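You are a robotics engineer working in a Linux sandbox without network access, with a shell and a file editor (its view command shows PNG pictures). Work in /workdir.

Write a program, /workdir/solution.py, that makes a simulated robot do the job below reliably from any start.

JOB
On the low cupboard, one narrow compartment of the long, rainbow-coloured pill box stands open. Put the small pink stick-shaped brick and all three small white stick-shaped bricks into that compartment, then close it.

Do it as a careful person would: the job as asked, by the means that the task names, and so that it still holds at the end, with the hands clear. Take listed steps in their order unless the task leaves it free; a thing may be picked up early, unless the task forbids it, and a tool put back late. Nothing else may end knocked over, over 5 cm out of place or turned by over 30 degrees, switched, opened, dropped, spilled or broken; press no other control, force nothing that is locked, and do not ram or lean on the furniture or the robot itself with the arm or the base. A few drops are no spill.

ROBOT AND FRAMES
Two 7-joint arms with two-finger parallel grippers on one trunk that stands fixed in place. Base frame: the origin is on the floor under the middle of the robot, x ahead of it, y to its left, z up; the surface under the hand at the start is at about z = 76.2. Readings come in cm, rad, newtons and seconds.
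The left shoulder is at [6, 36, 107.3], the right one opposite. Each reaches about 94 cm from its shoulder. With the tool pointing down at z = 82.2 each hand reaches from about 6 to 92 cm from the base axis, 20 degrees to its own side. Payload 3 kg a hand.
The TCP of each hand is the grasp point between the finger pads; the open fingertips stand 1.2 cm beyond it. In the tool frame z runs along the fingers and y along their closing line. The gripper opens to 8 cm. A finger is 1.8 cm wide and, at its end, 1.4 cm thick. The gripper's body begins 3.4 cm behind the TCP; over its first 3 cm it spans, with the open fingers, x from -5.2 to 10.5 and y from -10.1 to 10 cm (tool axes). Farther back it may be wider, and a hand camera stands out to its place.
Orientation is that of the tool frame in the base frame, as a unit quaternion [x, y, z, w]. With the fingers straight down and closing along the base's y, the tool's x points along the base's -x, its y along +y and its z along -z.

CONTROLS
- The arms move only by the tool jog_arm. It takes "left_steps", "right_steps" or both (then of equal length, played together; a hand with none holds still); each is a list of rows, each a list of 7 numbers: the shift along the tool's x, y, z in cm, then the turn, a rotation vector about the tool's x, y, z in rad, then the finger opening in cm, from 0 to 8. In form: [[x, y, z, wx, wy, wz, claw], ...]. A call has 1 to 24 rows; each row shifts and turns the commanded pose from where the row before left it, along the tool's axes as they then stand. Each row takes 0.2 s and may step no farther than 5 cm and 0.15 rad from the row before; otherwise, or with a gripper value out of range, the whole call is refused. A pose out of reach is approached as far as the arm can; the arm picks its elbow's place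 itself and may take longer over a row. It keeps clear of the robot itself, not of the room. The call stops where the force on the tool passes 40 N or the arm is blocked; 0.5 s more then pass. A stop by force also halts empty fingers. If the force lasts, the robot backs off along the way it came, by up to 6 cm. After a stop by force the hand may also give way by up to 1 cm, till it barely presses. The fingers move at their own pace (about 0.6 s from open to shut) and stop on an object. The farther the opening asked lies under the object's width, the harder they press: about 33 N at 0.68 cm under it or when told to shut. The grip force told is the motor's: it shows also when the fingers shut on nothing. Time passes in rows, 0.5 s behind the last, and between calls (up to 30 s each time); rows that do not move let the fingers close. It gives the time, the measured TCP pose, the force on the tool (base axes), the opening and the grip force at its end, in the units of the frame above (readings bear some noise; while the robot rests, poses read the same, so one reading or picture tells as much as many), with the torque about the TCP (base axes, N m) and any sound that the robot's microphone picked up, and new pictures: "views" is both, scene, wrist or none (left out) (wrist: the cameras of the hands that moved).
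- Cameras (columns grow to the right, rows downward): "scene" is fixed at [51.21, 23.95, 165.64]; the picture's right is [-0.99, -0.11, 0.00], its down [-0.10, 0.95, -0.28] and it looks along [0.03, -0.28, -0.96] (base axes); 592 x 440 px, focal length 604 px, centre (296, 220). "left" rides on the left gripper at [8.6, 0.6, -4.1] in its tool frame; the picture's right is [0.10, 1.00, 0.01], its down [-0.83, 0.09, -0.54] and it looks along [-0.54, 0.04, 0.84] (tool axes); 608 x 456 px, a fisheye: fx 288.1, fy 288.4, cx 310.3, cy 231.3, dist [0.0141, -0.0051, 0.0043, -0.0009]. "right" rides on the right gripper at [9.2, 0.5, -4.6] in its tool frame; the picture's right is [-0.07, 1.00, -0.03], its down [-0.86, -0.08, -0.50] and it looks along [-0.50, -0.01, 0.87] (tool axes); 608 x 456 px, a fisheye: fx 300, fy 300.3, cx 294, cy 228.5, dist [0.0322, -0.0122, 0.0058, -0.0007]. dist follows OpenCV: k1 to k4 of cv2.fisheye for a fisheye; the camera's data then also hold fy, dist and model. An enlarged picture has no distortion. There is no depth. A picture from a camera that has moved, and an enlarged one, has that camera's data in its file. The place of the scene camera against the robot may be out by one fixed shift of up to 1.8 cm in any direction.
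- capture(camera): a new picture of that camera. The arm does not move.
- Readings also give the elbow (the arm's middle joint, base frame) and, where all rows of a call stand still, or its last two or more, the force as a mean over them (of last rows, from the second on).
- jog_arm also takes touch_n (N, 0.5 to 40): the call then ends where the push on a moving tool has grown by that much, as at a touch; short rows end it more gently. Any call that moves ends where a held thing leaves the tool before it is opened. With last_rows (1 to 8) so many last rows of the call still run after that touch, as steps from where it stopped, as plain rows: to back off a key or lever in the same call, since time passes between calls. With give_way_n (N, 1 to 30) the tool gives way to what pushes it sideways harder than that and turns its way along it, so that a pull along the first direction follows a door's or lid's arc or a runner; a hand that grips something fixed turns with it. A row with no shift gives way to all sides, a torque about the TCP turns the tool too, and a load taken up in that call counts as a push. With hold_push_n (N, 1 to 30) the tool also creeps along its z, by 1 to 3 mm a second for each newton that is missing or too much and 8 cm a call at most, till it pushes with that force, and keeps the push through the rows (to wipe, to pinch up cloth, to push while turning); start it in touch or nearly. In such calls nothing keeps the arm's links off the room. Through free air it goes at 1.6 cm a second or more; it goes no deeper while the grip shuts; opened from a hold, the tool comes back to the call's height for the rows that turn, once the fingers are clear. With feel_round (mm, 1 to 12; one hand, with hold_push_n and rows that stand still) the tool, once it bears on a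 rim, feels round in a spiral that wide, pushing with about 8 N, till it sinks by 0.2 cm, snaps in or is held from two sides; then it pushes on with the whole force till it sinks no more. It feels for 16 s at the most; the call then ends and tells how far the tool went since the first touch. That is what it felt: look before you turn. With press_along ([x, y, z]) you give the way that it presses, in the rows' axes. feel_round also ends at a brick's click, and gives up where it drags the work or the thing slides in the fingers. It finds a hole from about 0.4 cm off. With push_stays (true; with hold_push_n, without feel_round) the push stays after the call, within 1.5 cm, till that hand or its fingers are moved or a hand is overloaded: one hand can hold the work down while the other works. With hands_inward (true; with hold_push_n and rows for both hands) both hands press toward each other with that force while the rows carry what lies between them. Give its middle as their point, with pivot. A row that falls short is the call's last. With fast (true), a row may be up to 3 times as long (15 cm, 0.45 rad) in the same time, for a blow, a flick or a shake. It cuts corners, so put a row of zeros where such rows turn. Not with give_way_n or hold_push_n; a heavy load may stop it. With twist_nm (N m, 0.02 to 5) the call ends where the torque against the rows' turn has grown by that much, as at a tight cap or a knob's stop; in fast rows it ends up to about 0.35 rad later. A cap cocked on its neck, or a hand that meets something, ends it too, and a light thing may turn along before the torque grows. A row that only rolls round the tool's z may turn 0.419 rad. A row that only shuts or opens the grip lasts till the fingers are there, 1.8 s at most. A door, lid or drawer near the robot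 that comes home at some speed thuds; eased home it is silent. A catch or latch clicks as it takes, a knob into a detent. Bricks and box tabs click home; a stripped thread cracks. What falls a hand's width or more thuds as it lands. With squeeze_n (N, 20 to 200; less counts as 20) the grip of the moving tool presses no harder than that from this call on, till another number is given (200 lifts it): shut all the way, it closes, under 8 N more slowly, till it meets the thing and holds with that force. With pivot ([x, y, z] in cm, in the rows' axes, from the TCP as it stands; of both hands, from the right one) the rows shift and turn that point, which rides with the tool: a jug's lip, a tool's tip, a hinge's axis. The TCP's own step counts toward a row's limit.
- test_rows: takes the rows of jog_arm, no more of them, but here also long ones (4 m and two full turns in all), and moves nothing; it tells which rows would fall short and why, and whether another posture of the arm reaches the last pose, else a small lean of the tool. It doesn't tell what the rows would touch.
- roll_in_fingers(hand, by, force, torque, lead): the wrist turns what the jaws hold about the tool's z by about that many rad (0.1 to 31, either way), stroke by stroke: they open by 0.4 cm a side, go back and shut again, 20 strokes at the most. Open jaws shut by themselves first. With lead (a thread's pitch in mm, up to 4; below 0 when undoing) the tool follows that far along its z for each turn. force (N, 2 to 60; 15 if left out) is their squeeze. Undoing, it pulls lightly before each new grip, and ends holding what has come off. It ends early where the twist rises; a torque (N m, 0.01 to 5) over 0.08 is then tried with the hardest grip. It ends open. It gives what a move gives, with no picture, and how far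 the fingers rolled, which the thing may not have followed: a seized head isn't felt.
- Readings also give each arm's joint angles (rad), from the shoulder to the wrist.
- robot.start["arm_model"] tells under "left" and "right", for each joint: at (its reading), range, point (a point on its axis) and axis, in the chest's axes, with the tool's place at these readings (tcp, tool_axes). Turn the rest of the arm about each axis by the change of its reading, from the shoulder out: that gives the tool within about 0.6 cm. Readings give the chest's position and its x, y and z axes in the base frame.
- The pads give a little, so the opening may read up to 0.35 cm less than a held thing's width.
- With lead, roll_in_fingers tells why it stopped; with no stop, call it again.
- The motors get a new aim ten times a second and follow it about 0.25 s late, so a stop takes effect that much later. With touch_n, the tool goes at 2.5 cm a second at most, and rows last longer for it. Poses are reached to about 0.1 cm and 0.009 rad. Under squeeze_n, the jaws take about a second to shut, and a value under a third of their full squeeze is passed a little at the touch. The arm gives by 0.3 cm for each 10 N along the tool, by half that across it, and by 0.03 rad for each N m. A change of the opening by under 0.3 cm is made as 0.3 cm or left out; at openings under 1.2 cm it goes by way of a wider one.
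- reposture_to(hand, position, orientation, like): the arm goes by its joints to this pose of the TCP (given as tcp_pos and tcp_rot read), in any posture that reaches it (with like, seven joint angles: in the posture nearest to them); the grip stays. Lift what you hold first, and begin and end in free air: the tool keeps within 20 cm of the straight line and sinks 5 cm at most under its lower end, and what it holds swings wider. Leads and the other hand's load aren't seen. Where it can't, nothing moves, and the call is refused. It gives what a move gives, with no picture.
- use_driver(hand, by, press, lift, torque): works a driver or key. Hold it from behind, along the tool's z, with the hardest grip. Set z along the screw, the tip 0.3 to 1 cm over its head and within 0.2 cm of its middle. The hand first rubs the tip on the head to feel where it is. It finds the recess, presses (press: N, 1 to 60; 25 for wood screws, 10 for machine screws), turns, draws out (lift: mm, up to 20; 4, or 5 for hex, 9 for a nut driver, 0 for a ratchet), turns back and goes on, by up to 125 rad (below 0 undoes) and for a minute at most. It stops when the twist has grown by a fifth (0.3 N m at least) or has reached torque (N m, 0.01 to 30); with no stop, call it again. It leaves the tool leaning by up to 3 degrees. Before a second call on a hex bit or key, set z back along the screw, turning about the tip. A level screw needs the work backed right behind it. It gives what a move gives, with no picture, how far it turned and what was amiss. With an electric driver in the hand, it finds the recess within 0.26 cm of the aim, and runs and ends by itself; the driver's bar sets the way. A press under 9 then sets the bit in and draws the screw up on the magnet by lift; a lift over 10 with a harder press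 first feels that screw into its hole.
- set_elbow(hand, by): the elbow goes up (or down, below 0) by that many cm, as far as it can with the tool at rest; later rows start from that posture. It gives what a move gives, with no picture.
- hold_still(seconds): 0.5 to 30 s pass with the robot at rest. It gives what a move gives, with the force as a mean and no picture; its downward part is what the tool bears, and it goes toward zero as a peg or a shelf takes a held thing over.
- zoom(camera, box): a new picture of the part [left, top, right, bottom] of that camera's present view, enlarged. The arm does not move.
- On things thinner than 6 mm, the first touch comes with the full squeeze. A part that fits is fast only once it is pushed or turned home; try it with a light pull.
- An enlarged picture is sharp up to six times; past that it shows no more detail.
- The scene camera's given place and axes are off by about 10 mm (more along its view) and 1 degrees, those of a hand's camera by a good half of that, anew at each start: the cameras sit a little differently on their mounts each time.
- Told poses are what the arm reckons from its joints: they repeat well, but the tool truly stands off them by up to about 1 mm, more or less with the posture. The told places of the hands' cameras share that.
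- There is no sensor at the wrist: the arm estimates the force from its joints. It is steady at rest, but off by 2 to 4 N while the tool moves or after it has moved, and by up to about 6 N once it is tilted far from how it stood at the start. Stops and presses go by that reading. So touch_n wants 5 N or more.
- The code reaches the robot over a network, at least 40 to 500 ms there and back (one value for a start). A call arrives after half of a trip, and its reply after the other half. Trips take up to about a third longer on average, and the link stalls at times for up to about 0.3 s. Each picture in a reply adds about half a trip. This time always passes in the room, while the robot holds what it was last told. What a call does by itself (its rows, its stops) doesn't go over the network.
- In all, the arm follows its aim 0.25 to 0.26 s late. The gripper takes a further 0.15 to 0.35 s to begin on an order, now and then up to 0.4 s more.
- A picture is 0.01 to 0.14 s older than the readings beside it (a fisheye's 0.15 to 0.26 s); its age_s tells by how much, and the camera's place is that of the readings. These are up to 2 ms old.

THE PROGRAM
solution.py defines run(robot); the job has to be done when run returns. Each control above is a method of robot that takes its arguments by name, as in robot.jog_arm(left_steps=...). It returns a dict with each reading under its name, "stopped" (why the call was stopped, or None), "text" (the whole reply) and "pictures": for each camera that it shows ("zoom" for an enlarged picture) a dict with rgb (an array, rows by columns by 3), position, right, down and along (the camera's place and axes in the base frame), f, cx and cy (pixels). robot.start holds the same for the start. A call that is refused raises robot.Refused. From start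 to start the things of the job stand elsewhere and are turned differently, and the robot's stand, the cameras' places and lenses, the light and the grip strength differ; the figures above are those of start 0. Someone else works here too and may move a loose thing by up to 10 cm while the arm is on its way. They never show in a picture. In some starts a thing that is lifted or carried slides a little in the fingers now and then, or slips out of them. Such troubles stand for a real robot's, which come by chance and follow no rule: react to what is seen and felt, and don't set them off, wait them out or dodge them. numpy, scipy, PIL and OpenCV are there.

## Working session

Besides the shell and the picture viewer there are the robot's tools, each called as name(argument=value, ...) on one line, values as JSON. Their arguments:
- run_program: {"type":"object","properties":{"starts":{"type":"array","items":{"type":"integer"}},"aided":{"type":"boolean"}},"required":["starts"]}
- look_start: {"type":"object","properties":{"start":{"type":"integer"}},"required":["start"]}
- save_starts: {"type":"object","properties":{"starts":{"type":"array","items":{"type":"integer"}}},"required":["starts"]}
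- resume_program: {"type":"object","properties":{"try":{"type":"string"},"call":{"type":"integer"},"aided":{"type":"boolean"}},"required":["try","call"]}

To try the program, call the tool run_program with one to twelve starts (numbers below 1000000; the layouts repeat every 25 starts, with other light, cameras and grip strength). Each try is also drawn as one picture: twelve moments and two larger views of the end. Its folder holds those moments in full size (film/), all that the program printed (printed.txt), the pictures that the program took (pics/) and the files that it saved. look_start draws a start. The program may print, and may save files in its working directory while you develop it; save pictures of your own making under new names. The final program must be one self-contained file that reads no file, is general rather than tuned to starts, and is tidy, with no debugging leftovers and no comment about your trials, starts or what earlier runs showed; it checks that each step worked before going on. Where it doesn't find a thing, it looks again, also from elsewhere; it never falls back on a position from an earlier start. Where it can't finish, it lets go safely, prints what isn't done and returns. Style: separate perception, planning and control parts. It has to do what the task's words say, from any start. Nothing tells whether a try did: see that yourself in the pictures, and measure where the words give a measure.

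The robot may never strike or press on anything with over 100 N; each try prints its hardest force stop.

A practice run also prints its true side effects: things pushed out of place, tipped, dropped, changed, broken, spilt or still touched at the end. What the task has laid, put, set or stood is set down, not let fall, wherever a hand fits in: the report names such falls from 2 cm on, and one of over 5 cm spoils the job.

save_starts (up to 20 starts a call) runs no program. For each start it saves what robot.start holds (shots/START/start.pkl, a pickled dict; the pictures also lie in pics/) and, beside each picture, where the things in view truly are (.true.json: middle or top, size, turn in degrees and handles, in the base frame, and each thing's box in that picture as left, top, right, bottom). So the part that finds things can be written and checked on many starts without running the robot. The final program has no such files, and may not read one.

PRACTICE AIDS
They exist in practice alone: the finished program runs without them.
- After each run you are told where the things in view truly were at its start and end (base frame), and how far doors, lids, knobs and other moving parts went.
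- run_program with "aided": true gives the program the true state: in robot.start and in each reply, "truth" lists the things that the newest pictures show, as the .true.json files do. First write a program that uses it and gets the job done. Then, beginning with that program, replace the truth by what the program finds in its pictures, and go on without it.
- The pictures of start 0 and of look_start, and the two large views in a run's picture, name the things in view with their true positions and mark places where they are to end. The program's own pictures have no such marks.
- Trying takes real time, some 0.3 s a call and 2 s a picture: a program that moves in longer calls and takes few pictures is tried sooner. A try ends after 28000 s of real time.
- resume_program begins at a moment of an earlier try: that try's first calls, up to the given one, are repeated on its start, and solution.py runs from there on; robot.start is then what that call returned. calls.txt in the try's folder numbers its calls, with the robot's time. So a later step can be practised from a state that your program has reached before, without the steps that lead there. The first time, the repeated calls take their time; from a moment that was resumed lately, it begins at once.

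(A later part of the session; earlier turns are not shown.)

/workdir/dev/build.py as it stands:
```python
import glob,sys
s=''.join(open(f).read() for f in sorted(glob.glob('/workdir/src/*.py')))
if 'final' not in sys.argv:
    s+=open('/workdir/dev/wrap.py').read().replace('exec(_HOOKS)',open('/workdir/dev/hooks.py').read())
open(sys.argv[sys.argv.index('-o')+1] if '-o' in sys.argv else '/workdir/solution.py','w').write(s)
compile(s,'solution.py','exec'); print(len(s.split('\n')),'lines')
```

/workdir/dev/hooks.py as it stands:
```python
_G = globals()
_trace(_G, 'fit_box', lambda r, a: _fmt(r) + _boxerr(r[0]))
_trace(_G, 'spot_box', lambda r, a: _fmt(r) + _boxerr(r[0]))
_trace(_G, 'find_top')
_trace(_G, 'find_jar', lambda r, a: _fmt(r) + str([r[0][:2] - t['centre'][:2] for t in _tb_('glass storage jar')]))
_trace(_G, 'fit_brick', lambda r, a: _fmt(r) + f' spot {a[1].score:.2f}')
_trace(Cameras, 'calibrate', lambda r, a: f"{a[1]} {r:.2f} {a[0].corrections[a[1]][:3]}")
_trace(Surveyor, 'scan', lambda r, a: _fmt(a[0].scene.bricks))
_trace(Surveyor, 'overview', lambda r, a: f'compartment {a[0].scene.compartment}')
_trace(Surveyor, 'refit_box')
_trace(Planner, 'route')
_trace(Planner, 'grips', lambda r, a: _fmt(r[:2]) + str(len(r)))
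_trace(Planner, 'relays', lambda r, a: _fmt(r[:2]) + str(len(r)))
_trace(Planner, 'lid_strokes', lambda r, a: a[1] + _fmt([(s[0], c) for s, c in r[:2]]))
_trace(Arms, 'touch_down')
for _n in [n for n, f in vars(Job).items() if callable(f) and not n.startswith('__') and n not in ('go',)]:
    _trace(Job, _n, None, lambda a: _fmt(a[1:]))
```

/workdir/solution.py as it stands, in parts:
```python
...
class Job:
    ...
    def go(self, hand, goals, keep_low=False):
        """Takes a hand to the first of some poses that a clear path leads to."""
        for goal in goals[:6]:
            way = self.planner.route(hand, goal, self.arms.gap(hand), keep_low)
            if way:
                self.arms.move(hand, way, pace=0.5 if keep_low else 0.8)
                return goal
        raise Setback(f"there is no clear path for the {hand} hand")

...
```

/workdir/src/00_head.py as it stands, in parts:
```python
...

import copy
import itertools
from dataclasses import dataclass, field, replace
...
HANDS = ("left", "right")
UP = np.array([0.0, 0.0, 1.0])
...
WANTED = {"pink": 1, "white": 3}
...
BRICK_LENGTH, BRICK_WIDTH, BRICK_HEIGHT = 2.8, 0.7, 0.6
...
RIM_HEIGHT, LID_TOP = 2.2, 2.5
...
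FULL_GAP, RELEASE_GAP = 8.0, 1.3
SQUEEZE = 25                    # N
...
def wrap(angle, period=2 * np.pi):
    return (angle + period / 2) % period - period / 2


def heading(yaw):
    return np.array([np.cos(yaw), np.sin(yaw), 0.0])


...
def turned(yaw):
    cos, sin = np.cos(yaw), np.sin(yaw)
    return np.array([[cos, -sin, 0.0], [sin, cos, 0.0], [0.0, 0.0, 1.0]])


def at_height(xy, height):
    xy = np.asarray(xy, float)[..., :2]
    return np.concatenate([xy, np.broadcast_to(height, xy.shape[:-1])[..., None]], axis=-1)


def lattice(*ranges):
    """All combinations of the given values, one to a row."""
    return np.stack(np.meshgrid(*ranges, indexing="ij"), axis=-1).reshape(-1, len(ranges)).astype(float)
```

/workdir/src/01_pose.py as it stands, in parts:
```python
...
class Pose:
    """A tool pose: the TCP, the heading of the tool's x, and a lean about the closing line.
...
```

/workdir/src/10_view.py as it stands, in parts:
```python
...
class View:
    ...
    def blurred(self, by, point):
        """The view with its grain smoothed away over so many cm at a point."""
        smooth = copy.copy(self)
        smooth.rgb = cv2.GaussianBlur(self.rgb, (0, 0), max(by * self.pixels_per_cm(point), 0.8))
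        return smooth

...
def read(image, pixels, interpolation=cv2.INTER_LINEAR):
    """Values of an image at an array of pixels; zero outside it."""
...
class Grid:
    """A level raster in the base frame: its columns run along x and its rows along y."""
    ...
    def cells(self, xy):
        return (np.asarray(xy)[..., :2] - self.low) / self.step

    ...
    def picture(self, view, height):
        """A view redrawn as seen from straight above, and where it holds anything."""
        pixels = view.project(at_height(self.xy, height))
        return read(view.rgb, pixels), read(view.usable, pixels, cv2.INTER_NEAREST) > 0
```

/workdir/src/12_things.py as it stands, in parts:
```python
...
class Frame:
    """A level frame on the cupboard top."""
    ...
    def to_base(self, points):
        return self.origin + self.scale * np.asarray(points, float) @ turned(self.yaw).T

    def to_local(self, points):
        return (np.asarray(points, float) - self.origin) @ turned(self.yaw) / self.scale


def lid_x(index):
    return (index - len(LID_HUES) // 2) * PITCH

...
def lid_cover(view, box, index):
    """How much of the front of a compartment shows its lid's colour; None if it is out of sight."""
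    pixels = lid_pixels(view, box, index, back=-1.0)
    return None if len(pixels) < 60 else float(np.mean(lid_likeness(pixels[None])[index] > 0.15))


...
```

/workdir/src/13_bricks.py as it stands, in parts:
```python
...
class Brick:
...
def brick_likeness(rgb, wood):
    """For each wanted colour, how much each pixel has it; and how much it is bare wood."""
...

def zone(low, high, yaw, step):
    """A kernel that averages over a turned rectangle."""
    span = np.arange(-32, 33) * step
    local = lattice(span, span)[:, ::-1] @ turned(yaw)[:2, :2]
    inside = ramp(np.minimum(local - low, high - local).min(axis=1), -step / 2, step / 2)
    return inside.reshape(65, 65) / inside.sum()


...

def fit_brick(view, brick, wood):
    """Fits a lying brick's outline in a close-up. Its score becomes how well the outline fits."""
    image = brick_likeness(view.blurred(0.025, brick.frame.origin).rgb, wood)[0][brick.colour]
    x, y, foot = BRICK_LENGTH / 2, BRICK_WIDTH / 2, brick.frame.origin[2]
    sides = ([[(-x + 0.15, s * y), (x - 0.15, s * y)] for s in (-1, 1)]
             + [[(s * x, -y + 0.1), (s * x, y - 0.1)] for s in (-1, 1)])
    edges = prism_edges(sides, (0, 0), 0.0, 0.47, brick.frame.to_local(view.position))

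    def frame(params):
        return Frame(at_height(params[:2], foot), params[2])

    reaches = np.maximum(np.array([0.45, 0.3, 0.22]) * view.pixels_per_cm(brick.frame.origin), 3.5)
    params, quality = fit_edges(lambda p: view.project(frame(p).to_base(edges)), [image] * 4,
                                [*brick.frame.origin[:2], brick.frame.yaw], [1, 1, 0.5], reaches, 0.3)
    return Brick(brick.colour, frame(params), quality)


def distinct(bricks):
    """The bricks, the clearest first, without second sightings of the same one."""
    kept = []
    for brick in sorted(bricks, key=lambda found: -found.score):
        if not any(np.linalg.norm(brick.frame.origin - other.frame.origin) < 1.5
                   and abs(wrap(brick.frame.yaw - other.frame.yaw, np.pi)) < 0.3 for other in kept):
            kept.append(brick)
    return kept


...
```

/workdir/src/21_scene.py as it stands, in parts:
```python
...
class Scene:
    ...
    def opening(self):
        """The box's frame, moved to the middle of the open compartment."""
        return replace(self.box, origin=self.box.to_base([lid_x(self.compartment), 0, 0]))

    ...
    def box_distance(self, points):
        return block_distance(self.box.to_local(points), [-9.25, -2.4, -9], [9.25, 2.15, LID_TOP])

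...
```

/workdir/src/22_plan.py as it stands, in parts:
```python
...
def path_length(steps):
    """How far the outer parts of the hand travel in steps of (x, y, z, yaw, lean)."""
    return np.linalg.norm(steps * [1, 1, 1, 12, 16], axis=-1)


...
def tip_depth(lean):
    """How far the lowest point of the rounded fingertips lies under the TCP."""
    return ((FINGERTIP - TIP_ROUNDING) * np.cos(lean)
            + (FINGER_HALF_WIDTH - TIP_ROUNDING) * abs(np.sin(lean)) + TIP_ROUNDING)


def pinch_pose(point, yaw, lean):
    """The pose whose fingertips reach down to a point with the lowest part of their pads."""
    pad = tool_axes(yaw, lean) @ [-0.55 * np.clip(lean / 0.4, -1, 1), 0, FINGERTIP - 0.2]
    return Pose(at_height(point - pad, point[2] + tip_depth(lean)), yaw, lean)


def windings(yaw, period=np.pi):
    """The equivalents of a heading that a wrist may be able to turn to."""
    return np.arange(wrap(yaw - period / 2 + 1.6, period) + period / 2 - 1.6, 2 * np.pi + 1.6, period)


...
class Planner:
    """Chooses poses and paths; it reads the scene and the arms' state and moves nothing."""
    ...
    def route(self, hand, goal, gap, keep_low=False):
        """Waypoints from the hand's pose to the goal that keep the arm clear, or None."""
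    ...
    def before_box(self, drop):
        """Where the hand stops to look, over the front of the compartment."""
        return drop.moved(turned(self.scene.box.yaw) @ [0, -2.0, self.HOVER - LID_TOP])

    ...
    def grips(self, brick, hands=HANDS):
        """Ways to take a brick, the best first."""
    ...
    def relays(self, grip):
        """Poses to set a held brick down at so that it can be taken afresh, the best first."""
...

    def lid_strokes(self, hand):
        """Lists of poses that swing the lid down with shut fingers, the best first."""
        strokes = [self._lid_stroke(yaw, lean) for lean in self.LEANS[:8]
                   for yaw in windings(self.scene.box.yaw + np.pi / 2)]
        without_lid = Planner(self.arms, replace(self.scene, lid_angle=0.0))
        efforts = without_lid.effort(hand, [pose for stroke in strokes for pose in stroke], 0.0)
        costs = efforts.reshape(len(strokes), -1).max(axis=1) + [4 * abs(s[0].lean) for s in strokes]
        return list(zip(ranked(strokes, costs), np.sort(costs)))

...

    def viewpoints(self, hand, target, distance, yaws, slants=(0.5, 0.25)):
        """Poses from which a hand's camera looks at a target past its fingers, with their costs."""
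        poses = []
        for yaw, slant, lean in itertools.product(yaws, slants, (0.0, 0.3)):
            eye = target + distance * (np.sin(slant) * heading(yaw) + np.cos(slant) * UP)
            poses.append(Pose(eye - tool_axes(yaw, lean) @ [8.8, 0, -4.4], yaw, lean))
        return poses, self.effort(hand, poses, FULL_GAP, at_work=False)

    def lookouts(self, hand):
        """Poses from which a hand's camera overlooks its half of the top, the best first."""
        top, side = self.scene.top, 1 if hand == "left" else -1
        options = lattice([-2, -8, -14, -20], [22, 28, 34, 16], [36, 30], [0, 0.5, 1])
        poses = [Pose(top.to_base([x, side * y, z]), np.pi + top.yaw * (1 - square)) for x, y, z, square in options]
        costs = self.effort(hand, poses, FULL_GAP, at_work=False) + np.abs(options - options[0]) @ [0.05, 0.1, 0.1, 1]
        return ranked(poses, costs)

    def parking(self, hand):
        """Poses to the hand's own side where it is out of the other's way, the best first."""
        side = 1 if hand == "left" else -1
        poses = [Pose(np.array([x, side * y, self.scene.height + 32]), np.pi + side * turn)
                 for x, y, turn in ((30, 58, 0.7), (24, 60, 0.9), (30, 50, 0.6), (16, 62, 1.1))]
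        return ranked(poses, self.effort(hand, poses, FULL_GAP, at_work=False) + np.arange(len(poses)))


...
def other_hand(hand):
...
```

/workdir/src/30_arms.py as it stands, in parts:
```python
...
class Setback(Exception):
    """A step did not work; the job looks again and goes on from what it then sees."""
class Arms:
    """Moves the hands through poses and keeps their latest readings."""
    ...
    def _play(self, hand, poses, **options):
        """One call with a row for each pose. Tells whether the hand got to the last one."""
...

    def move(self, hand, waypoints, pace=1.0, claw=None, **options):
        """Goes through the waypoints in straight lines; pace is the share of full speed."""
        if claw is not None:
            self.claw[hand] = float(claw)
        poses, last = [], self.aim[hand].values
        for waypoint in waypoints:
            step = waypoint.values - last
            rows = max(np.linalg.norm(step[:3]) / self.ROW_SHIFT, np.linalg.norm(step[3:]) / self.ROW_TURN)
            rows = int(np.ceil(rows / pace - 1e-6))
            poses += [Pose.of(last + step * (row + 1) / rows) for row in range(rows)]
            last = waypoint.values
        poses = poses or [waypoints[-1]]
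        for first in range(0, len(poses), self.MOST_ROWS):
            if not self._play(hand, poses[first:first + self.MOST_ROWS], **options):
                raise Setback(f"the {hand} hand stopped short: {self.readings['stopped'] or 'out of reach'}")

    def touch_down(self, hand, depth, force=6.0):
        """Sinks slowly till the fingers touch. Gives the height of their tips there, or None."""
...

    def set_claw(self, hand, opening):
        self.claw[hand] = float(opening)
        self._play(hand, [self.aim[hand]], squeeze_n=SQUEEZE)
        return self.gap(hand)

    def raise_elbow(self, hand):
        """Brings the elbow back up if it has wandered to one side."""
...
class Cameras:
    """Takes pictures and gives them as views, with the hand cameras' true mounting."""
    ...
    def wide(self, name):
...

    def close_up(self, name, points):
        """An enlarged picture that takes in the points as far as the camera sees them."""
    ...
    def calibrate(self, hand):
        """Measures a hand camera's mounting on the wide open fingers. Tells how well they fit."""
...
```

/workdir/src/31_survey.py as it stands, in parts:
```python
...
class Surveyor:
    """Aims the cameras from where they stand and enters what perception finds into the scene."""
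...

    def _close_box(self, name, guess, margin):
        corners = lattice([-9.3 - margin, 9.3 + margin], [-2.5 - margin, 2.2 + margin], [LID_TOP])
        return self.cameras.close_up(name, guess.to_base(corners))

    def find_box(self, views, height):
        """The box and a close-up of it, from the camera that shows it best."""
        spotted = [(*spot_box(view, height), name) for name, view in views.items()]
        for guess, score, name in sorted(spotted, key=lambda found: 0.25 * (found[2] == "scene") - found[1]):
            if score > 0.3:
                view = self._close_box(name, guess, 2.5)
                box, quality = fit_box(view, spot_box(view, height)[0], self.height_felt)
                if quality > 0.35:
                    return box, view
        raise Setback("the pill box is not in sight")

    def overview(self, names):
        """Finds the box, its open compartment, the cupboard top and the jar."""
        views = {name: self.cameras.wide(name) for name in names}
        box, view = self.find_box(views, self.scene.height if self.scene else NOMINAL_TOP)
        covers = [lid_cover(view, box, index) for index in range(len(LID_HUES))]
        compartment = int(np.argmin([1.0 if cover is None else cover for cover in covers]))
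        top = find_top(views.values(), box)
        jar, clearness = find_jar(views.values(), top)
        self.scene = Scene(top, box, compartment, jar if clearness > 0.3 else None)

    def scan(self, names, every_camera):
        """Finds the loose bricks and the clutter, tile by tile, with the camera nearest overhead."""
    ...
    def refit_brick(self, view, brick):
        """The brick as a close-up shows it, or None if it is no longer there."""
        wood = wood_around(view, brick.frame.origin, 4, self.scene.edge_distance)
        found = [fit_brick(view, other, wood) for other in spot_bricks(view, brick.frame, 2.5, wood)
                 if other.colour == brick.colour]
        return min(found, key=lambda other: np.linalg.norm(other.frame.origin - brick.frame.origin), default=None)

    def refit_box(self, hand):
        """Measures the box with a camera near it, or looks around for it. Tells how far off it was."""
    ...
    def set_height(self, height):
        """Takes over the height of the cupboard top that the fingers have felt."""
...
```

View /workdir/tmp/a.png

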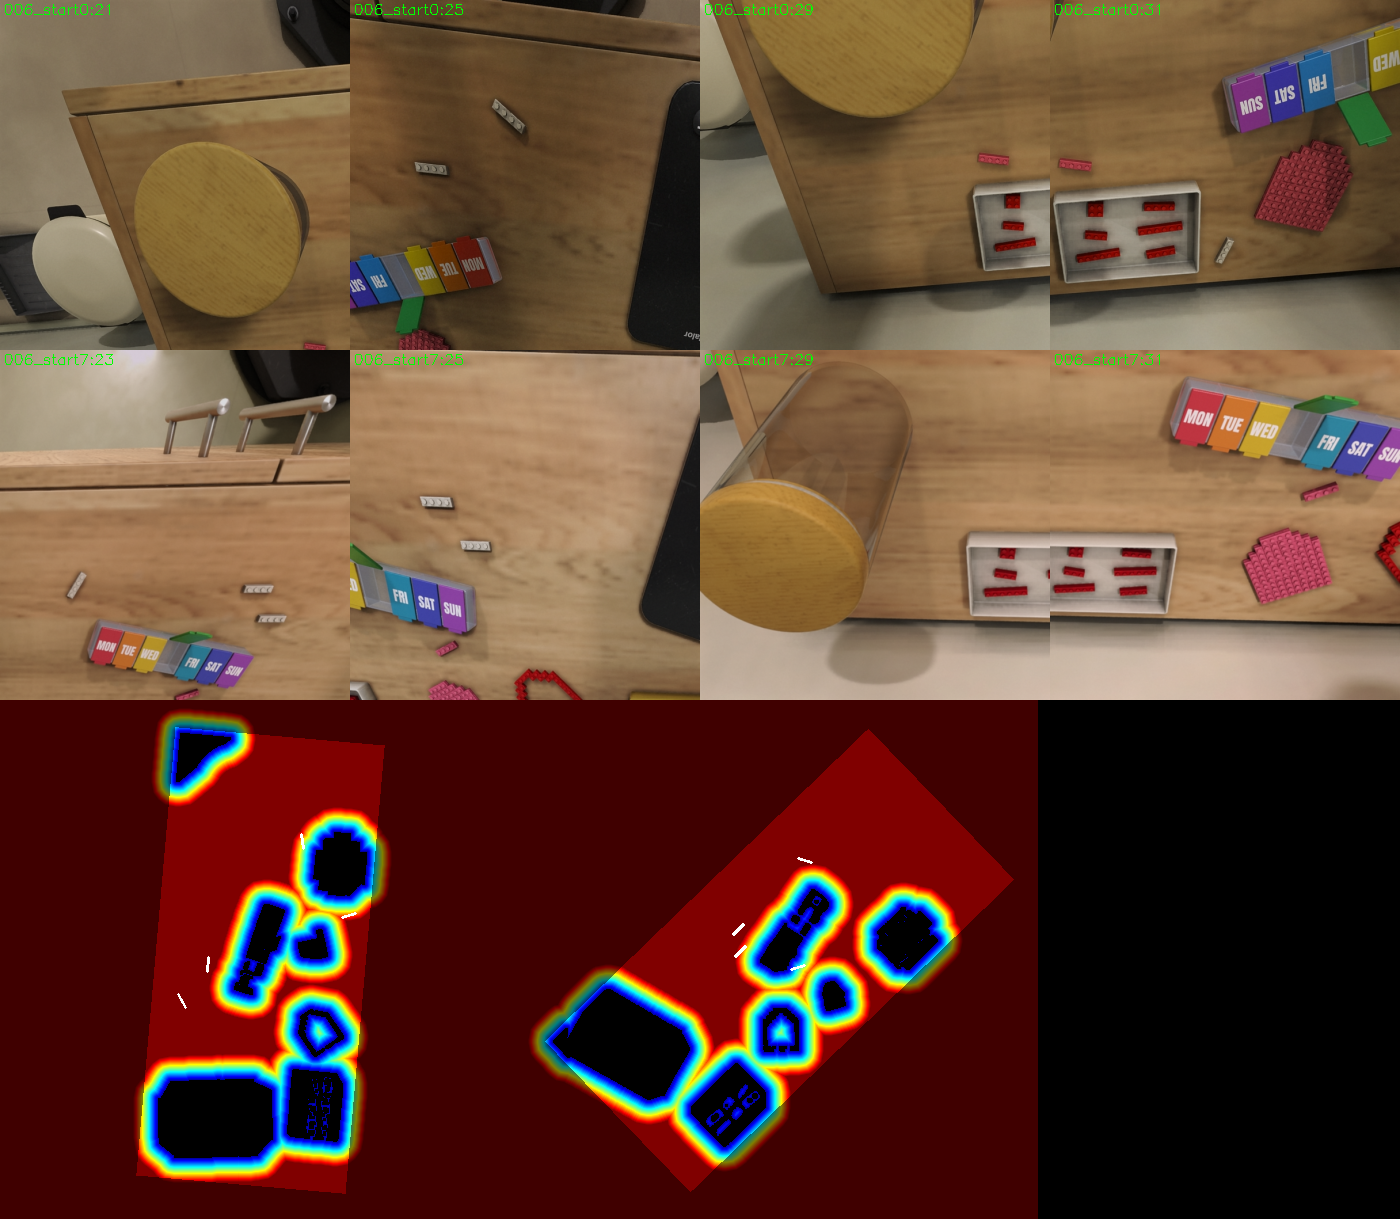

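```bash
cd /workdir && python - <<'EOF'
p='/workdir/src/13_bricks.py'; s=open(p).read()
a=s.index('def zone('); b=s.index('def fit_brick(')
s=s[:a]+'''def stick_scores(image, cells, yaw, step):
    """How well a stick of the brick's size, at each cell and this heading, stands out in an image."""
    def mean(xs, ys):
        return read(image, cells[:, None] + lattice(xs, ys) @ turned(yaw)[:2, :2].T / step).mean(axis=1)

    half, whole = np.array([0.2, 0.6, 1.05]), np.linspace(-1, 1, 5)
    body = np.minimum(mean(half, [-0.07, 0.07]), mean(-half, [-0.07, 0.07]))
    around = np.sort([mean([2.0, 2.4], [0]), mean([-2.0, -2.4], [0]), mean(whole, [1]), mean(whole, [-1])], axis=0)
    return body - 0.3 * around[3] - 0.8 * around[2]


def spot_bricks(view, tile, radius, wood):
    """Stick-shaped patches of a wanted colour that lie on wood, in a square around a frame."""
    centre, reach = tile.origin, radius * np.abs(heading(tile.yaw)).sum() + 2.5
    grid = Grid(centre - reach, centre + reach, 0.1)
    points = at_height(grid.xy, centre[2])
    rgb, seen = grid.picture(view.blurred(0.04, centre), centre[2] + BRICK_HEIGHT / 2)
    colours, bare = brick_likeness(rgb, wood)
    possible = seen & (cv2.blur(bare, (31, 31)) > 0.25) & (np.abs(tile.to_local(points)) < radius).all(axis=2)
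    rim = np.concatenate([lattice(np.linspace(-2, 2, 9), [-1, 1], [0]), lattice([-2, 2], [-0.5, 0, 0.5], [0])])
    bricks, yaws = [], np.radians(np.arange(0, 180, 10))
    for colour, image in colours.items():
        places = points[possible & (image > 0.4)]
        if not len(places):
            continue
        image = cv2.GaussianBlur(image * seen, (0, 0), 1.0)
        scores = np.array([stick_scores(image, grid.cells(places), yaw, grid.step) for yaw in yaws])
        score, best_yaw = scores.max(axis=0), yaws[scores.argmax(axis=0)]
        while score.max() > 0.45:
            frame = Frame(places[score.argmax()], best_yaw[score.argmax()])
            if read(bare * seen, grid.cells(frame.to_base(rim))).mean() > 0.35:
                bricks.append(Brick(colour, frame, float(score.max())))
            score[(np.abs(frame.to_local(places)) < [1.85, 0.8, 1]).all(axis=1)] = 0
    return bricks


'''+s[b:]
s=s.replace('''Its score becomes how well the outline fits.''','''Its score falls by the share that does not fit.''').replace('frame(params), quality)','frame(params), brick.score * quality)')
s=s.replace('''    for brick in sorted(bricks, key=lambda found: -found.score):
        if not any(''','''    for brick in sorted(bricks, key=lambda found: -found.score):
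        if brick.score > 0.55 and not any(''')
open(p,'w').write(s)

p='/workdir/src/31_survey.py'; s=open(p).read()
s=s.replace('''    def overview(self, names):
        """Finds the box, its open compartment, the cupboard top and the jar."""
        views = {name: self.cameras.wide(name) for name in names}
''','''    def overview(self, views):
        """Finds the box, its open compartment, the cupboard top and the jar from wide views."""
''')
s=s.replace('''        return min(found, key''','''        return min(distinct(found), key''')
open(p,'w').write(s)

p='/workdir/src/30_arms.py'; s=open(p).read()
s=s.replace('''    def move(self, hand, waypoints, pace=1.0, claw=None, **options):
        """Goes through the waypoints in straight lines; pace is the share of full speed."""
        if claw is not None:
            self.claw[hand] = float(claw)
''','''    def move(self, hand, waypoints, pace=0.5, **options):
        """Goes through the waypoints in straight lines; pace is the share of full speed."""
''')
s=s.replace('''    def set_claw(self, hand, opening):
        self.claw[hand] = float(opening)
        self._play(hand, [self.aim[hand]], squeeze_n=SQUEEZE)
''','''    def shift(self, hand, by, pace=0.3):
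        self.move(hand, [self.aim[hand].moved(by)], pace)

    def set_claw(self, hand, opening):
        if opening != self.claw[hand]:
            self.claw[hand] = float(opening)
            self._play(hand, [self.aim[hand]], squeeze_n=SQUEEZE)
''')
open(p,'w').write(s)
EOF
cat > src/40_job.py <<'EOF'
# ======================================================================================
# Control: the job
# ======================================================================================

class Job:
    """Carries the job out step by step; after a setback it looks again and goes on."""

    MOST_ROUNDS = 14
    SLOTS = (-0.55, 0.55)   # places across the compartment; the bricks go in two layers

    def __init__(self, robot):
        self.arms = Arms(robot)
        self.cameras = Cameras(robot, self.arms)
        self.surveyor = Surveyor(self.cameras)
        self.stowed = []
        self.grip = None
        self.shut = False

    @property
    def scene(self):
        return self.surveyor.scene

    @property
    def planner(self):
        return Planner(self.arms, self.scene)

    def missing(self):
        """The colours of the bricks that are neither in the compartment nor in sight."""
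        known = self.stowed + [brick.colour for brick in self.scene.bricks]
        return [colour for colour, count in WANTED.items() for _ in range(count - known.count(colour))]

    def carry_out(self):
        self.get_bearings()
        for _ in range(self.MOST_ROUNDS):
            try:
                self.survey()
                if not self.scene.bricks:
                    if not self.missing():
                        self.shut_lid()
                    break
                while self.scene.bricks:
                    self.stow(min(self.scene.bricks, key=lambda brick: self.scene.box_distance(brick.frame.origin)))
            except Setback as setback:
                print(f"Looking again, because {setback}.")
                self.back_off()
        self.make_way(None)

    # ---- Getting about

    def go(self, hand, goals, keep_low=False):
        """Takes a hand to the first of some poses that a clear path leads to. Gives its index."""
        for index, goal in enumerate(goals[:6]):
            way = self.planner.route(hand, goal, self.arms.gap(hand), keep_low)
            if way:
                self.arms.move(hand, way, pace=0.5 if keep_low else 0.7)
                return index
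        raise Setback(f"there is no clear path for the {hand} hand")

    def make_way(self, hand):
        """Parks every hand but this one."""
        for other in HANDS:
            if other != hand and self.arms.busy in (None, other):
                self.go(other, self.planner.parking(other))
        self.arms.busy = hand

    def rise(self, hand):
        """Lifts the fingertips straight up to the height at which they travel."""
        aim = self.arms.aim[hand]
        self.arms.shift(hand, UP * max(self.scene.height + Planner.HOVER + tip_depth(aim.lean) - aim.position[2], 0))

    def settle(self, hand, pose, doubt):
        """Lowers the fingers onto what should be under a pose. Tells how much higher they touch."""
        self.arms.move(hand, [replace(pose, position=at_height(pose.position, self.arms.aim[hand].position[2])),
                              pose.moved(UP * doubt)], pace=0.2, touch_n=12)
        height = self.arms.touch_down(hand, doubt + max(doubt - 0.5, 0.4))
        if height is None:
            raise Setback("the fingers found nothing under them")
        return height + tip_depth(pose.lean) - pose.position[2]

    def back_off(self):
        """After a setback: sets down what is held and gets the fingers clear of the things."""
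        if self.arms.busy:
            self.rise(self.arms.busy)
        if self.grip and self.holding():
            self.set_down()

    # ---- Looking

    def get_bearings(self):
        """Calibrates the hand cameras and finds the cupboard, from farther back if need be."""
        poor = HANDS
        for look in (self.cameras.outlook, self.cameras.wide, self.cameras.wide):
            poor = [hand for hand in poor if self.cameras.calibrate(hand) < 0.7]
            with contextlib.suppress(Setback):
                self.surveyor.overview({name: look(name) for name in CAMERAS})
            for hand in HANDS:
                self.arms.shift(hand, [-4, 0, 7], pace=0.7)
            if self.scene and not poor:
                return
        if not self.scene:
            raise Setback("the pill box is not in sight")

    def survey(self):
        """Looks over the whole top, and from other places as long as a brick is missing."""
        first = self.arms.busy or HANDS[int(self.scene.top.origin[1] < 0)]
        self.arms.busy = None
        for hand in (first, other_hand(first)):
            self.go(hand, self.planner.lookouts(hand))
            self.arms.set_claw(hand, FULL_GAP)
            self.arms.raise_elbow(hand)
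        self.surveyor.overview({hand: self.cameras.wide(hand) for hand in HANDS})
        self.surveyor.scan(HANDS, False)
        if self.missing():
            self.surveyor.scan(HANDS, True)

    # ---- Bricks

    def stow(self, brick):
        """Puts a brick into the compartment, by way of a free spot if it needs another grip."""
        for _ in range(3):
            self.take(brick)
            if self.grip.direct:
                self.put_in()
                self.stowed.append(brick.colour)
                return
            brick = Brick(brick.colour, self.set_down())
            self.scene.bricks.append(brick)
        raise Setback(f"no grip takes a {brick.colour} brick to the compartment")

    def hover_over(self, brick):
        """Brings a hand over a brick in the best grip that it can get to."""
        for grip in self.planner.grips(brick)[:12]:
            self.make_way(grip.hand)
            gap = max(grip.gap, min(self.arms.gap(grip.hand), 4.0))
            way = self.planner.route(grip.hand, grip.pose.moved(UP * Planner.HOVER), gap)
            if way:
                self.arms.set_claw(grip.hand, grip.gap)
                self.arms.move(grip.hand, way, pace=0.7)
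                return grip
        raise Setback(f"no hand can get at a {brick.colour} brick")

    def take(self, brick):
        """Looks at a brick from close by, feels for the top beside it, grips it and lifts it."""
        arms, surveyor = self.arms, self.surveyor
        for _ in range(3):
            grip = self.hover_over(brick)
            view = self.cameras.close_up(grip.hand, brick.frame.origin + lattice([-3.5, 3.5], [-3.5, 3.5], [0]))
            seen = surveyor.refit_brick(view, brick)
            if not seen:
                raise Setback(f"a {brick.colour} brick is no longer where it was")
            self.scene.bricks.remove(brick)
            pose = carried(grip.pose, brick.frame, seen.frame)
            if path_length(pose.values - grip.pose.values) < 1.5:
                break
            brick = seen
            self.scene.bricks.append(brick)
        else:
            raise Setback(f"a {brick.colour} brick is never seen twice in the same place")
        hand = grip.hand
        higher = self.settle(hand, pose, 0.9 if surveyor.height_felt else 1.6)
        if surveyor.height_felt and abs(higher) > 0.3:
            raise Setback(f"a finger came down on something beside a {brick.colour} brick")
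        if not surveyor.height_felt:
            level = surveyor.refit_brick(view, replace(seen, frame=seen.frame.moved(UP * higher))) or seen
            pose = carried(pose, seen.frame, level.frame)
        arms.move(hand, [arms.aim[hand].moved(UP * 0.15), pose.moved(UP * (higher + 0.15))], pace=0.1)
        self.grip = grip
        arms.set_claw(hand, 0.0)
        if not self.holding():
            raise Setback(f"the fingers missed a {brick.colour} brick")
        surveyor.set_height(self.scene.height + higher)
        self.rise(hand)

    def holding(self):
        """Whether the fingers are still on the brick; if not, they open again."""
        grip = self.grip
        width = BRICK_LENGTH if grip.by_ends else BRICK_WIDTH
        if not -0.45 < self.arms.gap(grip.hand) - width < 0.2:
            self.arms.set_claw(grip.hand, max(grip.gap, self.arms.gap(grip.hand) + 0.5))
            self.grip = None
        return self.grip is not None

    def check_hold(self):
        if not self.holding():
            raise Setback("a brick has slipped out of the fingers")

    def let_go(self, gap):
        self.check_hold()
        hand, self.grip = self.grip.hand, None
        self.arms.set_claw(hand, gap)
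        self.rise(hand)

    def set_down(self):
        """Sets the held brick down on a free spot. Gives its frame there."""
        grip = self.grip
        poses = self.planner.relays(grip)
        pose = poses[self.go(grip.hand, [pose.moved(UP * Planner.HOVER) for pose in poses], keep_low=True)]
        self.settle(grip.hand, pose, 0.9)
        self.arms.shift(grip.hand, UP * 0.15)
        self.let_go(grip.gap)
        return Frame(at_height(pose.position, self.scene.height), pose.yaw + np.pi / 2 * grip.by_ends)

    def put_in(self):
        """Carries the held brick to the compartment, lowers it as far as the fingers fit and lets go."""
        hand, lean, across = self.grip.hand, self.grip.pose.lean, self.SLOTS[len(self.stowed) % 2]
        for _ in range(4):
            box, drops = self.scene.box, self.planner.drops(hand, lean, across)
            drop = drops[self.go(hand, [self.planner.before_box(pose) for pose in drops], keep_low=True)]
            self.check_hold()
            if self.surveyor.refit_box(hand) < 1.0:
                break
        else:
            raise Setback("the pill box is never seen twice in the same place")
        if abs(self.settle(hand, carried(drop, box, self.scene.box), 0.6)) > 0.35:
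            raise Setback("the brick does not go down into the compartment")
        self.arms.shift(hand, UP * 0.12)
        self.let_go(RELEASE_GAP)
        self.arms.move(hand, [self.planner.before_box(drop)], pace=0.3)

    # ---- The lid

    def shut_lid(self):
        """Swings the lid down with shut fingers, presses it home, and checks it by touch and sight."""
        arms = self.arms
        options = [(cost, hand, stroke[0]) for hand in HANDS for stroke, cost in self.planner.lid_strokes(hand)]
        if not options:
            raise Setback("no hand can get behind the lid")
        _, hand, start = min(options, key=lambda option: option[0])
        self.make_way(hand)
        arms.set_claw(hand, 0.0)
        self.go(hand, [self.planner.over_lid(start)])
        if self.surveyor.refit_box(hand) > 1.0:
            raise Setback("the pill box has moved")
        stroke = self.planner.lid_stroke(start.yaw, start.lean)
        arms.move(hand, stroke[:1])
        arms.move(hand, stroke[1:2], pace=0.2, touch_n=8)
        arms.move(hand, stroke[2:], pace=0.2, touch_n=20)
        self.scene.lid_angle = 0.0
        arms.shift(hand, UP * 1.5)
        higher = self.settle(hand, pinch_pose(self.scene.opening.to_base([0, -1.2, LID_TOP]), start.yaw, start.lean), 0.9)
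        arms.touch_down(hand, 0.6, force=10)
        arms.shift(hand, UP * 4)
        view = self.surveyor.close_box(hand, self.scene.box, 0.5)
        if abs(higher) > 0.3 or (lid_cover(view, self.scene.box, self.scene.compartment) or 0) < 0.5:
            raise Setback("the lid is not shut")
        self.shut = True


EOF
python - <<'EOF'
def sub(p,*pairs):
    p='/workdir/src/'+p; s=open(p).read()
    for a,b in zip(pairs[::2],pairs[1::2]):
        assert a in s,(p,a); s=s.replace(a,b)
    open(p,'w').write(s)
open('/workdir/dev/ed.py','w').write('''def sub(p,*pairs):
    p='/workdir/src/'+p if not p.startswith('/') else p; s=open(p).read()
    for a,b in zip(pairs[::2],pairs[1::2]):
        assert a in s,(p,a); s=s.replace(a,b)
    open(p,'w').write(s)
def between(p,a,b,new):
    p='/workdir/src/'+p; s=open(p).read(); i=s.index(a); j=s.index(b,i) if b else len(s)
    open(p,'w').write(s[:i]+new+s[j:])
''')
sub('00_head.py','import copy\n','import contextlib\nimport copy\n','UP = np','CAMERAS = (*HANDS, "scene")\nUP = np')
sub('31_survey.py','_close_box','close_box')
sub('12_things.py','''turned(self.yaw) / self.scale
''','''turned(self.yaw) / self.scale

    def moved(self, shift):
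        return replace(self, origin=self.origin + shift)
''')
sub('22_plan.py','_lid_stroke','lid_stroke','''def windings(''','''def carried(pose, old, new):
    """A pose that was planned for a thing's old frame, shifted and turned along to its new one."""
    turn = wrap(new.yaw - old.yaw, np.pi)
    position = new.origin + turned(turn) @ (pose.position - old.origin)
    return Pose(at_height(position, pose.position[2]), pose.yaw + turn, pose.lean)


def windings(''','''    def viewpoints(''','''    def over_lid(self, pose):
        """The pose moved to where its camera has the box in view from above the open lid."""
        return pinch_pose(self.scene.opening.to_base([0, 1, 8.0]), pose.yaw, pose.lean)

    def viewpoints(''')
EOF
sed -i "s/n not in ('go',)/n not in ('go','missing','holding','check_hold','rise','make_way','settle','let_go')/; s/^_trace(_G, 'fit_brick'.*/_trace(Surveyor, 'refit_brick')\n_trace(Job, 'settle')/; /_trace(_G, 'spot_box'/d; /_trace(Arms, 'touch_down')/d" dev/hooks.py && python dev/build.py
```

```text
1635 lines
```

run_program(starts=[2,7], aided=true)

```text
start 2: the program ran to its end; ended at 202 s after 118 calls; force stops 0; side effects: none; picture: runs/007_start2/film.png
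truly, at the start (base frame, cm): four-stud brick middle [64.2, 11.3, 76.3], turned 172.0 degrees; parts box top [48.9, 2.2, 76.1], turned 85.0 degrees; four-stud brick middle [49.0, 19.3, 76.3], turned -146.0 degrees; four-stud brick middle [66.4, -23.0, 76.3], turned -162.0 degrees; four-stud brick middle [55.7, 4.9, 76.3], turned 84.0 degrees; flip middle [45.5, 2.5, 80.1], turned to 125.0 degrees (shut 0.0, open 125.0); lid middle [59.7, -34.8, 92.7], turned -106.0 degrees; kitchen scale tare button middle [51.5, 27.6, 77.9], slid to -0.0 (shut 0.0, open 0.2); glass storage jar middle [59.7, -34.8, 84.2], turned -106.0 degrees; kitchen scale middle [61.3, 30.3, 76.9], turned -107.0 degrees; flip middle [49.7, 10.0, 78.4], turned to -0.0 degrees (shut 0.0, open 125.0); flip middle [49.5, 7.4, 78.4], turned to -0.0 degrees (shut 0.0, open 125.0); flip middle [48.3, -5.6, 78.4], turned to -0.0 degrees (shut 0.0, open 125.0); flip middle [49.2, 4.8, 78.4], turned to -0.0 degrees (shut 0.0, open 125.0); flip middle [48.5, -3.0, 78.4], turned to -0.0 degrees (shut 0.0, open 125.0); flip middle [48.8, -0.4, 78.4], turned to -0.0 degrees (shut 0.0, open 125.0)
truly, at the end (base frame, cm): four-stud brick middle [49.1, 2.3, 76.7], turned 177.0 degrees; parts box top [49.0, 2.2, 76.1], turned 85.0 degrees; four-stud brick middle [48.8, 3.1, 76.7], turned 176.0 degrees; four-stud brick middle [48.8, 2.8, 77.4], turned -3.0 degrees; four-stud brick middle [49.0, 1.5, 76.7], turned 178.0 degrees; flip middle [49.0, 2.2, 78.4], turned to -0.0 degrees (shut 0.0, open 125.0); lid middle [59.7, -34.8, 92.7], turned -106.0 degrees
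truly, parts that move: flip turns from 0 (shut) to 125 (open) degrees: 125 at the start, 125 to 125 on the way, 125 at the end; kitchen scale tare button slides from 0 (shut) to 2 (open) mm: -0 at the start, -0 to -0 on the way, -0 at the end; flip turns from 0 (shut) to 125 (open) degrees: -0 at the start, -0 to -0 on the way, -0 at the end; flip turns from 0 (shut) to 125 (open) degrees: -0 at the start, -0 to -0 on the way, -0 at the end; flip turns from 0 (shut) to 125 (open) degrees: -0 at the start, -0 to -0 on the way, -0 at the end; flip turns from 0 (shut) to 125 (open) degrees: -0 at the start, -0 to -0 on the way, -0 at the end; flip turns from 0 (shut) to 125 (open) degrees: -0 at the start, -0 to -0 on the way, -0 at the end; flip turns from 0 (shut) to 125 (open) degrees: -0 at the start, -0 to -0 on the way, -0 at the end

start 7: the program ran to its end; ended at 238 s after 125 calls; force stops 0; side effects: none; picture: runs/007_start7/film.png
truly, at the start (base frame, cm): four-stud brick middle [70.2, 8.8, 76.0], turned 162.0 degrees; parts box top [68.7, 1.0, 75.8], turned 124.0 degrees; four-stud brick middle [58.4, 5.7, 76.0], turned 135.0 degrees; four-stud brick middle [71.4, -12.5, 76.0], turned -162.0 degrees; four-stud brick middle [58.0, 1.4, 76.0], turned 135.0 degrees; flip middle [65.9, -0.9, 79.8], turned to 125.0 degrees (shut 0.0, open 125.0); flip middle [73.1, -5.4, 78.1], turned to -0.0 degrees (shut 0.0, open 125.0); flip middle [71.7, -3.2, 78.1], turned to -0.0 degrees (shut 0.0, open 125.0); wide brick middle [57.2, 30.8, 76.4], turned 149.0 degrees; square brick middle [54.4, 33.5, 76.4], turned 125.0 degrees; flip middle [70.2, -1.1, 78.1], turned to -0.0 degrees (shut 0.0, open 125.0); three-stud brick middle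 [59.0, 32.6, 76.4], turned 121.0 degrees; square brick middle [56.2, 34.9, 76.4], turned 124.0 degrees; sorting tray middle [56.2, 35.2, 76.8], turned 135.0 degrees; wide brick middle [51.6, 36.0, 76.4], turned 128.0 degrees; wide brick middle [60.6, 34.3, 76.4], turned 142.0 degrees
truly, at the end (base frame, cm): four-stud brick middle [69.0, 0.5, 76.4], turned 30.0 degrees; parts box top [68.8, 1.0, 75.8], turned 124.0 degrees; four-stud brick middle [68.9, 1.3, 76.4], turned 33.0 degrees; four-stud brick middle [69.1, 0.5, 77.0], turned 35.0 degrees; four-stud brick middle [68.2, 1.7, 76.4], turned -147.0 degrees; flip middle [68.8, 1.1, 78.1], turned to -0.0 degrees (shut 0.0, open 125.0); wide brick middle [51.6, 36.0, 76.4], turned 128.0 degrees; wide brick middle [53.6, 37.9, 76.4], turned 139.0 degrees; four-stud brick middle [55.3, 39.7, 76.4], turned 135.0 degrees
truly, parts that move: flip turns from 0 (shut) to 125 (open) degrees: 125 at the start, 125 to 125 on the way, 125 at the end; flip turns from 0 (shut) to 125 (open) degrees: -0 at the start, -0 to -0 on the way, -0 at the end; flip turns from 0 (shut) to 125 (open) degrees: -0 at the start, -0 to -0 on the way, -0 at the end; flip turns from 0 (shut) to 125 (open) degrees: -0 at the start, -0 to -0 on the way, -0 at the end; flip turns from 0 (shut) to 125 (open) degrees: -0 at the start, -0 to -0 on the way, -0 at the end; flip turns from 0 (shut) to 125 (open) degrees: -0 at the start, -0 to -0 on the way, -0 at the end; flip turns from 0 (shut) to 125 (open) degrees: -0 at the start, -0 to -0 on the way, -0 at the end; kitchen scale tare button slides from 0 (shut) to 2 (open) mm: -0 at the start, -0 to -0 on the way, -0 at the end
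```

```bash
cd /workdir && cat runs/007_start*/printed.txt; grep -v ' route ' runs/007_start2/log.txt | cut -c1-190 | sed -n '16,62p'; echo ...; grep -v ' route ' runs/007_start2/log.txt | cut -c1-190 | tail -28; grep -E 'refit_brick|fit_box \[|settle|real' runs/007_start7/log.txt | cut -c1-140
```

```text
[12]    find_jar [[ 59.59 -34.52  75.89], 0.99][array([-0.11,  0.28])] (0.1s)
[12]   overview compartment 3 (0.8s)
[20]   scan [pink([64.37 11.1  75.89] 172 q1.00 err[ 0.17 -0.2 ] -0), white([ 66.55 -22.97  75.89] 18 q1.00 err[0.15 0.03] -0), white([55.8   4.71 75.89] 84 q0.99 err[ 0.1  -0.19] 0), white(
[20]  > stow [white([55.8   4.71 75.89] 84 q0.99 err[ 0.1  -0.19] 0)]
[20]   > take [white([55.8   4.71 75.89] 84 q0.99 err[ 0.1  -0.19] 0)]
[20]    > hover_over [white([55.8   4.71 75.89] 84 q0.99 err[ 0.1  -0.19] 0)]
[20]     grips [G(right P([55.8   4.66 77.21] 264 8) gap1.6 ends=False direct=True), G(left P([55.8   4.71 77.12] 84 0) gap1.6 ends=False direct=True)]73 (0.2s)
[21]       jog l 20 [30.01, 58.13, 107.94] F [-0.6, -0.9, -0.3] gap 8.01 t 19.8  
[22]       jog r 1 [61.12, -19.6, 112.0] F [-0.7, -0.5, -0.2] gap 1.61 t 22.5  
[23]       jog r 24 [55.82, 4.64, 93.88] F [-1.2, -1.3, 1.4] gap 1.61 t 27.9  
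[24]       jog r 5 [55.85, 4.68, 80.96] F [-1.7, -0.3, 1.4] gap 1.61 t 29.6  
[25]    refit_brick white([55.78  5.06 75.89] 84 q0.94 err[0.08 0.16] 0) (0.1s)
[26]       jog r 4 [55.83, 5.03, 78.89] F [0.5, -1.5, 1.9] gap 1.61 t 31.5  
[27]       jog r 24 [55.83, 5.08, 77.34] F [1.2, -1.6, 2.0] gap 1.61 t 35.7 stopped in row 18 (right hand): the force on the tool changed by as much as was asked; the commanded pose now lies
[27]    settle 0.13 (0.0s)
[27]    refit_brick white([55.76  4.97 76.03] 84 q0.99 err[0.06 0.07] 0) (0.1s)
[28]      jog r 2 [55.81, 4.97, 77.44] F [1.2, -0.4, 1.6] gap 1.61 t 36.8  
[29]      jog r 1 [55.82, 4.98, 77.45] F [0.6, -1.1, 1.5] gap 0.57 t 38.1  
[30]      jog r 3 [55.81, 4.97, 81.04] F [-0.6, -2.0, -0.8] gap 0.57 t 39.3  
[30]   > put_in []
[31]      jog r 23 [50.93, 1.46, 81.02] F [0.1, -2.1, 0.8] gap 0.57 t 44.7  
[32]     fit_box [F([48.85  2.17 76.03] 84.5 s0.991), 0.65]err[-0.05 -0.03  0.09] -0.5 (0.1s)
[32]    refit_box 0.16 (0.2s)
[33]       jog r 4 [48.8, 1.76, 80.45] F [0.7, -2.1, 1.5] gap 0.57 t 46.7  
[34]       jog r 12 [48.9, 1.74, 79.85] F [0.0, -0.2, 3.0] gap 0.57 t 49.9 stopped in row 12 (right hand): the force on the tool changed by as much as was asked; the commanded pose now lies 
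[34]    settle 0.01 (0.0s)
[35]      jog r 1 [48.85, 1.71, 79.91] F [-0.7, -0.4, 1.3] gap 0.57 t 50.7  
[36]      jog r 1 [48.85, 1.72, 79.92] F [-0.7, -0.5, 1.5] gap 1.28 t 52.0  
[37]      jog r 1 [48.86, 1.7, 80.96] F [-1.0, -2.0, -0.2] gap 1.28 t 52.8  
[38]      jog r 2 [50.93, 1.41, 80.99] F [-1.7, -0.7, 1.2] gap 1.28 t 53.8  
[38]  > stow [white([49.05 19.24 76.03] 34 q0.96 err[ 0.05 -0.06] 0)]
[38]   > take [white([49.05 19.24 76.03] 34 q0.96 err[ 0.05 -0.06] 0)]
[38]    > hover_over [white([49.05 19.24 76.03] 34 q0.96 err[ 0.05 -0.06] 0)]
[38]     grips [G(right P([49.05 19.24 77.26] 394 0) gap1.6 ends=False direct=True), G(right P([49.05 19.24 77.26] 214 0) gap1.6 ends=False direct=True)]94 (0.2s)
[39]       jog r 1 [50.98, 1.42, 81.01] F [-0.2, -2.7, 0.3] gap 1.58 t 55.4  
[40]       jog r 12 [49.09, 19.26, 80.9] F [-1.4, -3.3, 0.9] gap 1.58 t 58.6  
[41]    refit_brick white([49.14 19.25 76.03] 34 q0.97 err[ 0.14 -0.05] 0) (0.1s)
[42]       jog r 5 [49.25, 19.33, 78.2] F [-1.3, -0.6, 1.5] gap 1.58 t 60.8  
[43]       jog r 15 [49.25, 19.35, 77.22] F [-0.3, -0.7, 0.1] gap 1.58 t 64.6 stopped in row 15 (right hand): the force on the tool changed by as much as was asked; the commanded pose now li
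[43]    settle -0.04 (0.0s)
[44]      jog r 1 [49.22, 19.36, 77.35] F [-0.4, -0.7, -0.4] gap 1.58 t 65.4  
[45]      jog r 1 [49.22, 19.36, 77.36] F [-0.4, -0.8, -0.4] gap 0.57 t 66.7  
[46]      jog r 3 [49.19, 19.32, 80.9] F [-1.6, -0.5, -0.5] gap 0.57 t 67.9  
[46]   > put_in []
[47]      jog r 11 [50.91, 2.6, 80.83] F [-1.4, 0.2, -0.1] gap 0.57 t 70.8  
[48]     fit_box [F([48.76  2.19 75.99] 84.8 s0.999), 0.71]err[-0.14 -0.01  0.05] -0.2 (0.1s)
[48]    refit_box 0.11 (0.2s)
...
[90]     jog r 21 [61.44, -19.58, 111.96] F [-0.1, -1.1, 1.5] gap 1.28 t 153.1  
[91]     jog r 1 [61.45, -19.59, 111.97] F [-0.3, -1.1, 1.5] gap 7.99 t 154.9  
[92]     jog l 20 [65.96, 24.15, 112.08] F [-0.9, -0.4, 0.2] gap 8.01 t 159.7  
[95]    fit_box [F([48.95  2.15 76.02] 84.8 s0.998), 0.89]err[ 0.05 -0.05  0.08] -0.2 (0.1s)
[95]    find_top F([65.74  1.64 76.02] -6.0 s1.000) (0.3s)
[95]    find_jar [[ 59.54 -34.56  76.02], 0.99][array([-0.16,  0.24])] (0.1s)
[95]   overview compartment 3 (0.8s)
[103]   scan [] (2.3s)
[103]  > shut_lid []
[103]   lid_strokes left[[P([42.26  2.75 85.65] 175 0), 1.70], [P([42.26  2.75 85.65] -5 0), 1.84]] (0.1s)
[103]   lid_strokes right[[P([42.26  2.75 85.65] 175 0), 1.68], [P([42.26  2.75 85.65] 355 0), 1.83]] (0.1s)
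[104]     jog l 20 [29.98, 58.1, 108.06] F [0.9, -0.2, 0.9] gap 8.01 t 169.8  
[105]     jog r 1 [61.48, -19.58, 111.97] F [-0.4, 0.0, 0.3] gap 0.0 t 172.9  
[106]     jog r 20 [47.89, 2.25, 85.13] F [-1.3, -2.0, 1.2] gap 0.0 t 177.6  
[107]    fit_box [F([49.03  2.28 76.02] 84.8 s0.999), 0.87]err[0.13 0.08 0.08] -0.2 (0.1s)
[107]   refit_box 0.16 (0.2s)
[108]     jog r 3 [42.32, 2.88, 85.62] F [-1.2, -0.9, 0.7] gap 0.0 t 179.2  
[109]     jog r 5 [42.35, 2.87, 82.06] F [-1.2, -0.9, 2.3] gap 0.0 t 181.2  
[110]     jog r 15 [49.28, 2.21, 80.55] F [-1.9, -1.8, 0.6] gap 0.0 t 185.2  
[111]     jog r 2 [49.29, 2.23, 82.04] F [-1.8, -0.9, -1.0] gap 0.0 t 186.2  
[112]      jog r 4 [50.19, 2.19, 80.55] F [-0.2, 0.6, 0.3] gap 0.0 t 187.9  
[113]      jog r 15 [50.22, 2.18, 79.77] F [-0.9, -1.8, 2.2] gap 0.0 t 190.6 stopped in row 11 (right hand): the force on the tool changed by as much as was asked; the commanded pose now lie
[113]   settle 0.03 (0.0s)
[114]     jog r 7 [50.23, 2.18, 79.77] F [-1.6, -2.4, 2.0] gap 0.0 t 192.7 stopped in row 7 (right hand): the force on the tool changed by as much as was asked; the commanded pose now lies o
[115]     jog r 4 [50.2, 2.15, 83.73] F [0.0, -0.9, -1.8] gap 0.0 t 194.1  
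[117]    jog r 24 [40.71, -38.64, 108.09] F [-0.7, -0.7, 0.8] gap 0.0 t 200.1  
[118]    jog r 8 [29.92, -57.95, 108.13] F [0.7, -1.0, 1.3] gap 0.0 t 202.3  
[118] real 229.73924899101257
[5]    fit_box [F([68.92  0.97 75.6 ] 124.3 s1.000), 0.95]err[ 0.22 -0.03 -0.04] 0.3 (0.1s)
[12]    fit_box [F([68.71  1.09 75.37] 124.0 s1.000), 0.93]err[ 0.01  0.09 -0.27] 0.0 (0.1s)
[24]    refit_brick pink([70.47  8.81 75.37] 162 q0.81 err[0.27 0.01] -0) (0.1s)
[26]    settle 0.28 (0.0s)
[26]    refit_brick pink([70.2   8.82 75.65] 162 q0.99 err[0.   0.02] -0) (0.1s)
[32]     fit_box [F([68.53  0.98 75.65] 124.0 s0.995), 0.83]err[-0.17 -0.02  0.01] -0.0 (0.1s)
[34]    settle 0.04 (0.0s)
[41]    refit_brick white([58.68  5.4  75.65] 136 q0.71 err[ 0.28 -0.3 ] 1) (0.1s)
[43]    settle 0.01 (0.0s)
[49]     fit_box [F([68.46  0.92 75.66] 124.2 s0.996), 0.83]err[-0.24 -0.08  0.02] 0.2 (0.1s)
[51]    settle 0.03 (0.0s)
[61]    refit_brick white([ 71.38 -12.54  75.66] 18 q0.99 err[-0.02 -0.04] -0) (0.0s)
[63]    settle -0.03 (0.0s)
[70]     fit_box [F([68.57  0.9  75.63] 124.0 s0.996), 0.70]err[-0.13 -0.1  -0.01] -0.0 (0.1s)
[72]    settle 0.07 (0.0s)
[79]    refit_brick white([57.95  1.43 75.63] 136 q0.99 err[-0.05  0.03] 1) (0.0s)
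[81]    settle 0.01 (0.0s)
[87]     fit_box [F([68.59  0.92 75.64] 123.9 s0.993), 0.73]err[-0.11 -0.08 -0.  ] -0.1 (0.1s)
[89]    settle 0.06 (0.0s)
[102]    fit_box [F([68.68  0.88 75.64] 124.0 s0.993), 0.94]err[-0.02 -0.12 -0.  ] 0.0 (0.1s)
[114]    fit_box [F([68.74  1.03 75.64] 124.0 s0.997), 0.95]err[0.04 0.03 0.  ] 0.0 (0.1s)
[120]   settle 0.08 (0.0s)
[125] real 262.38080501556396
```

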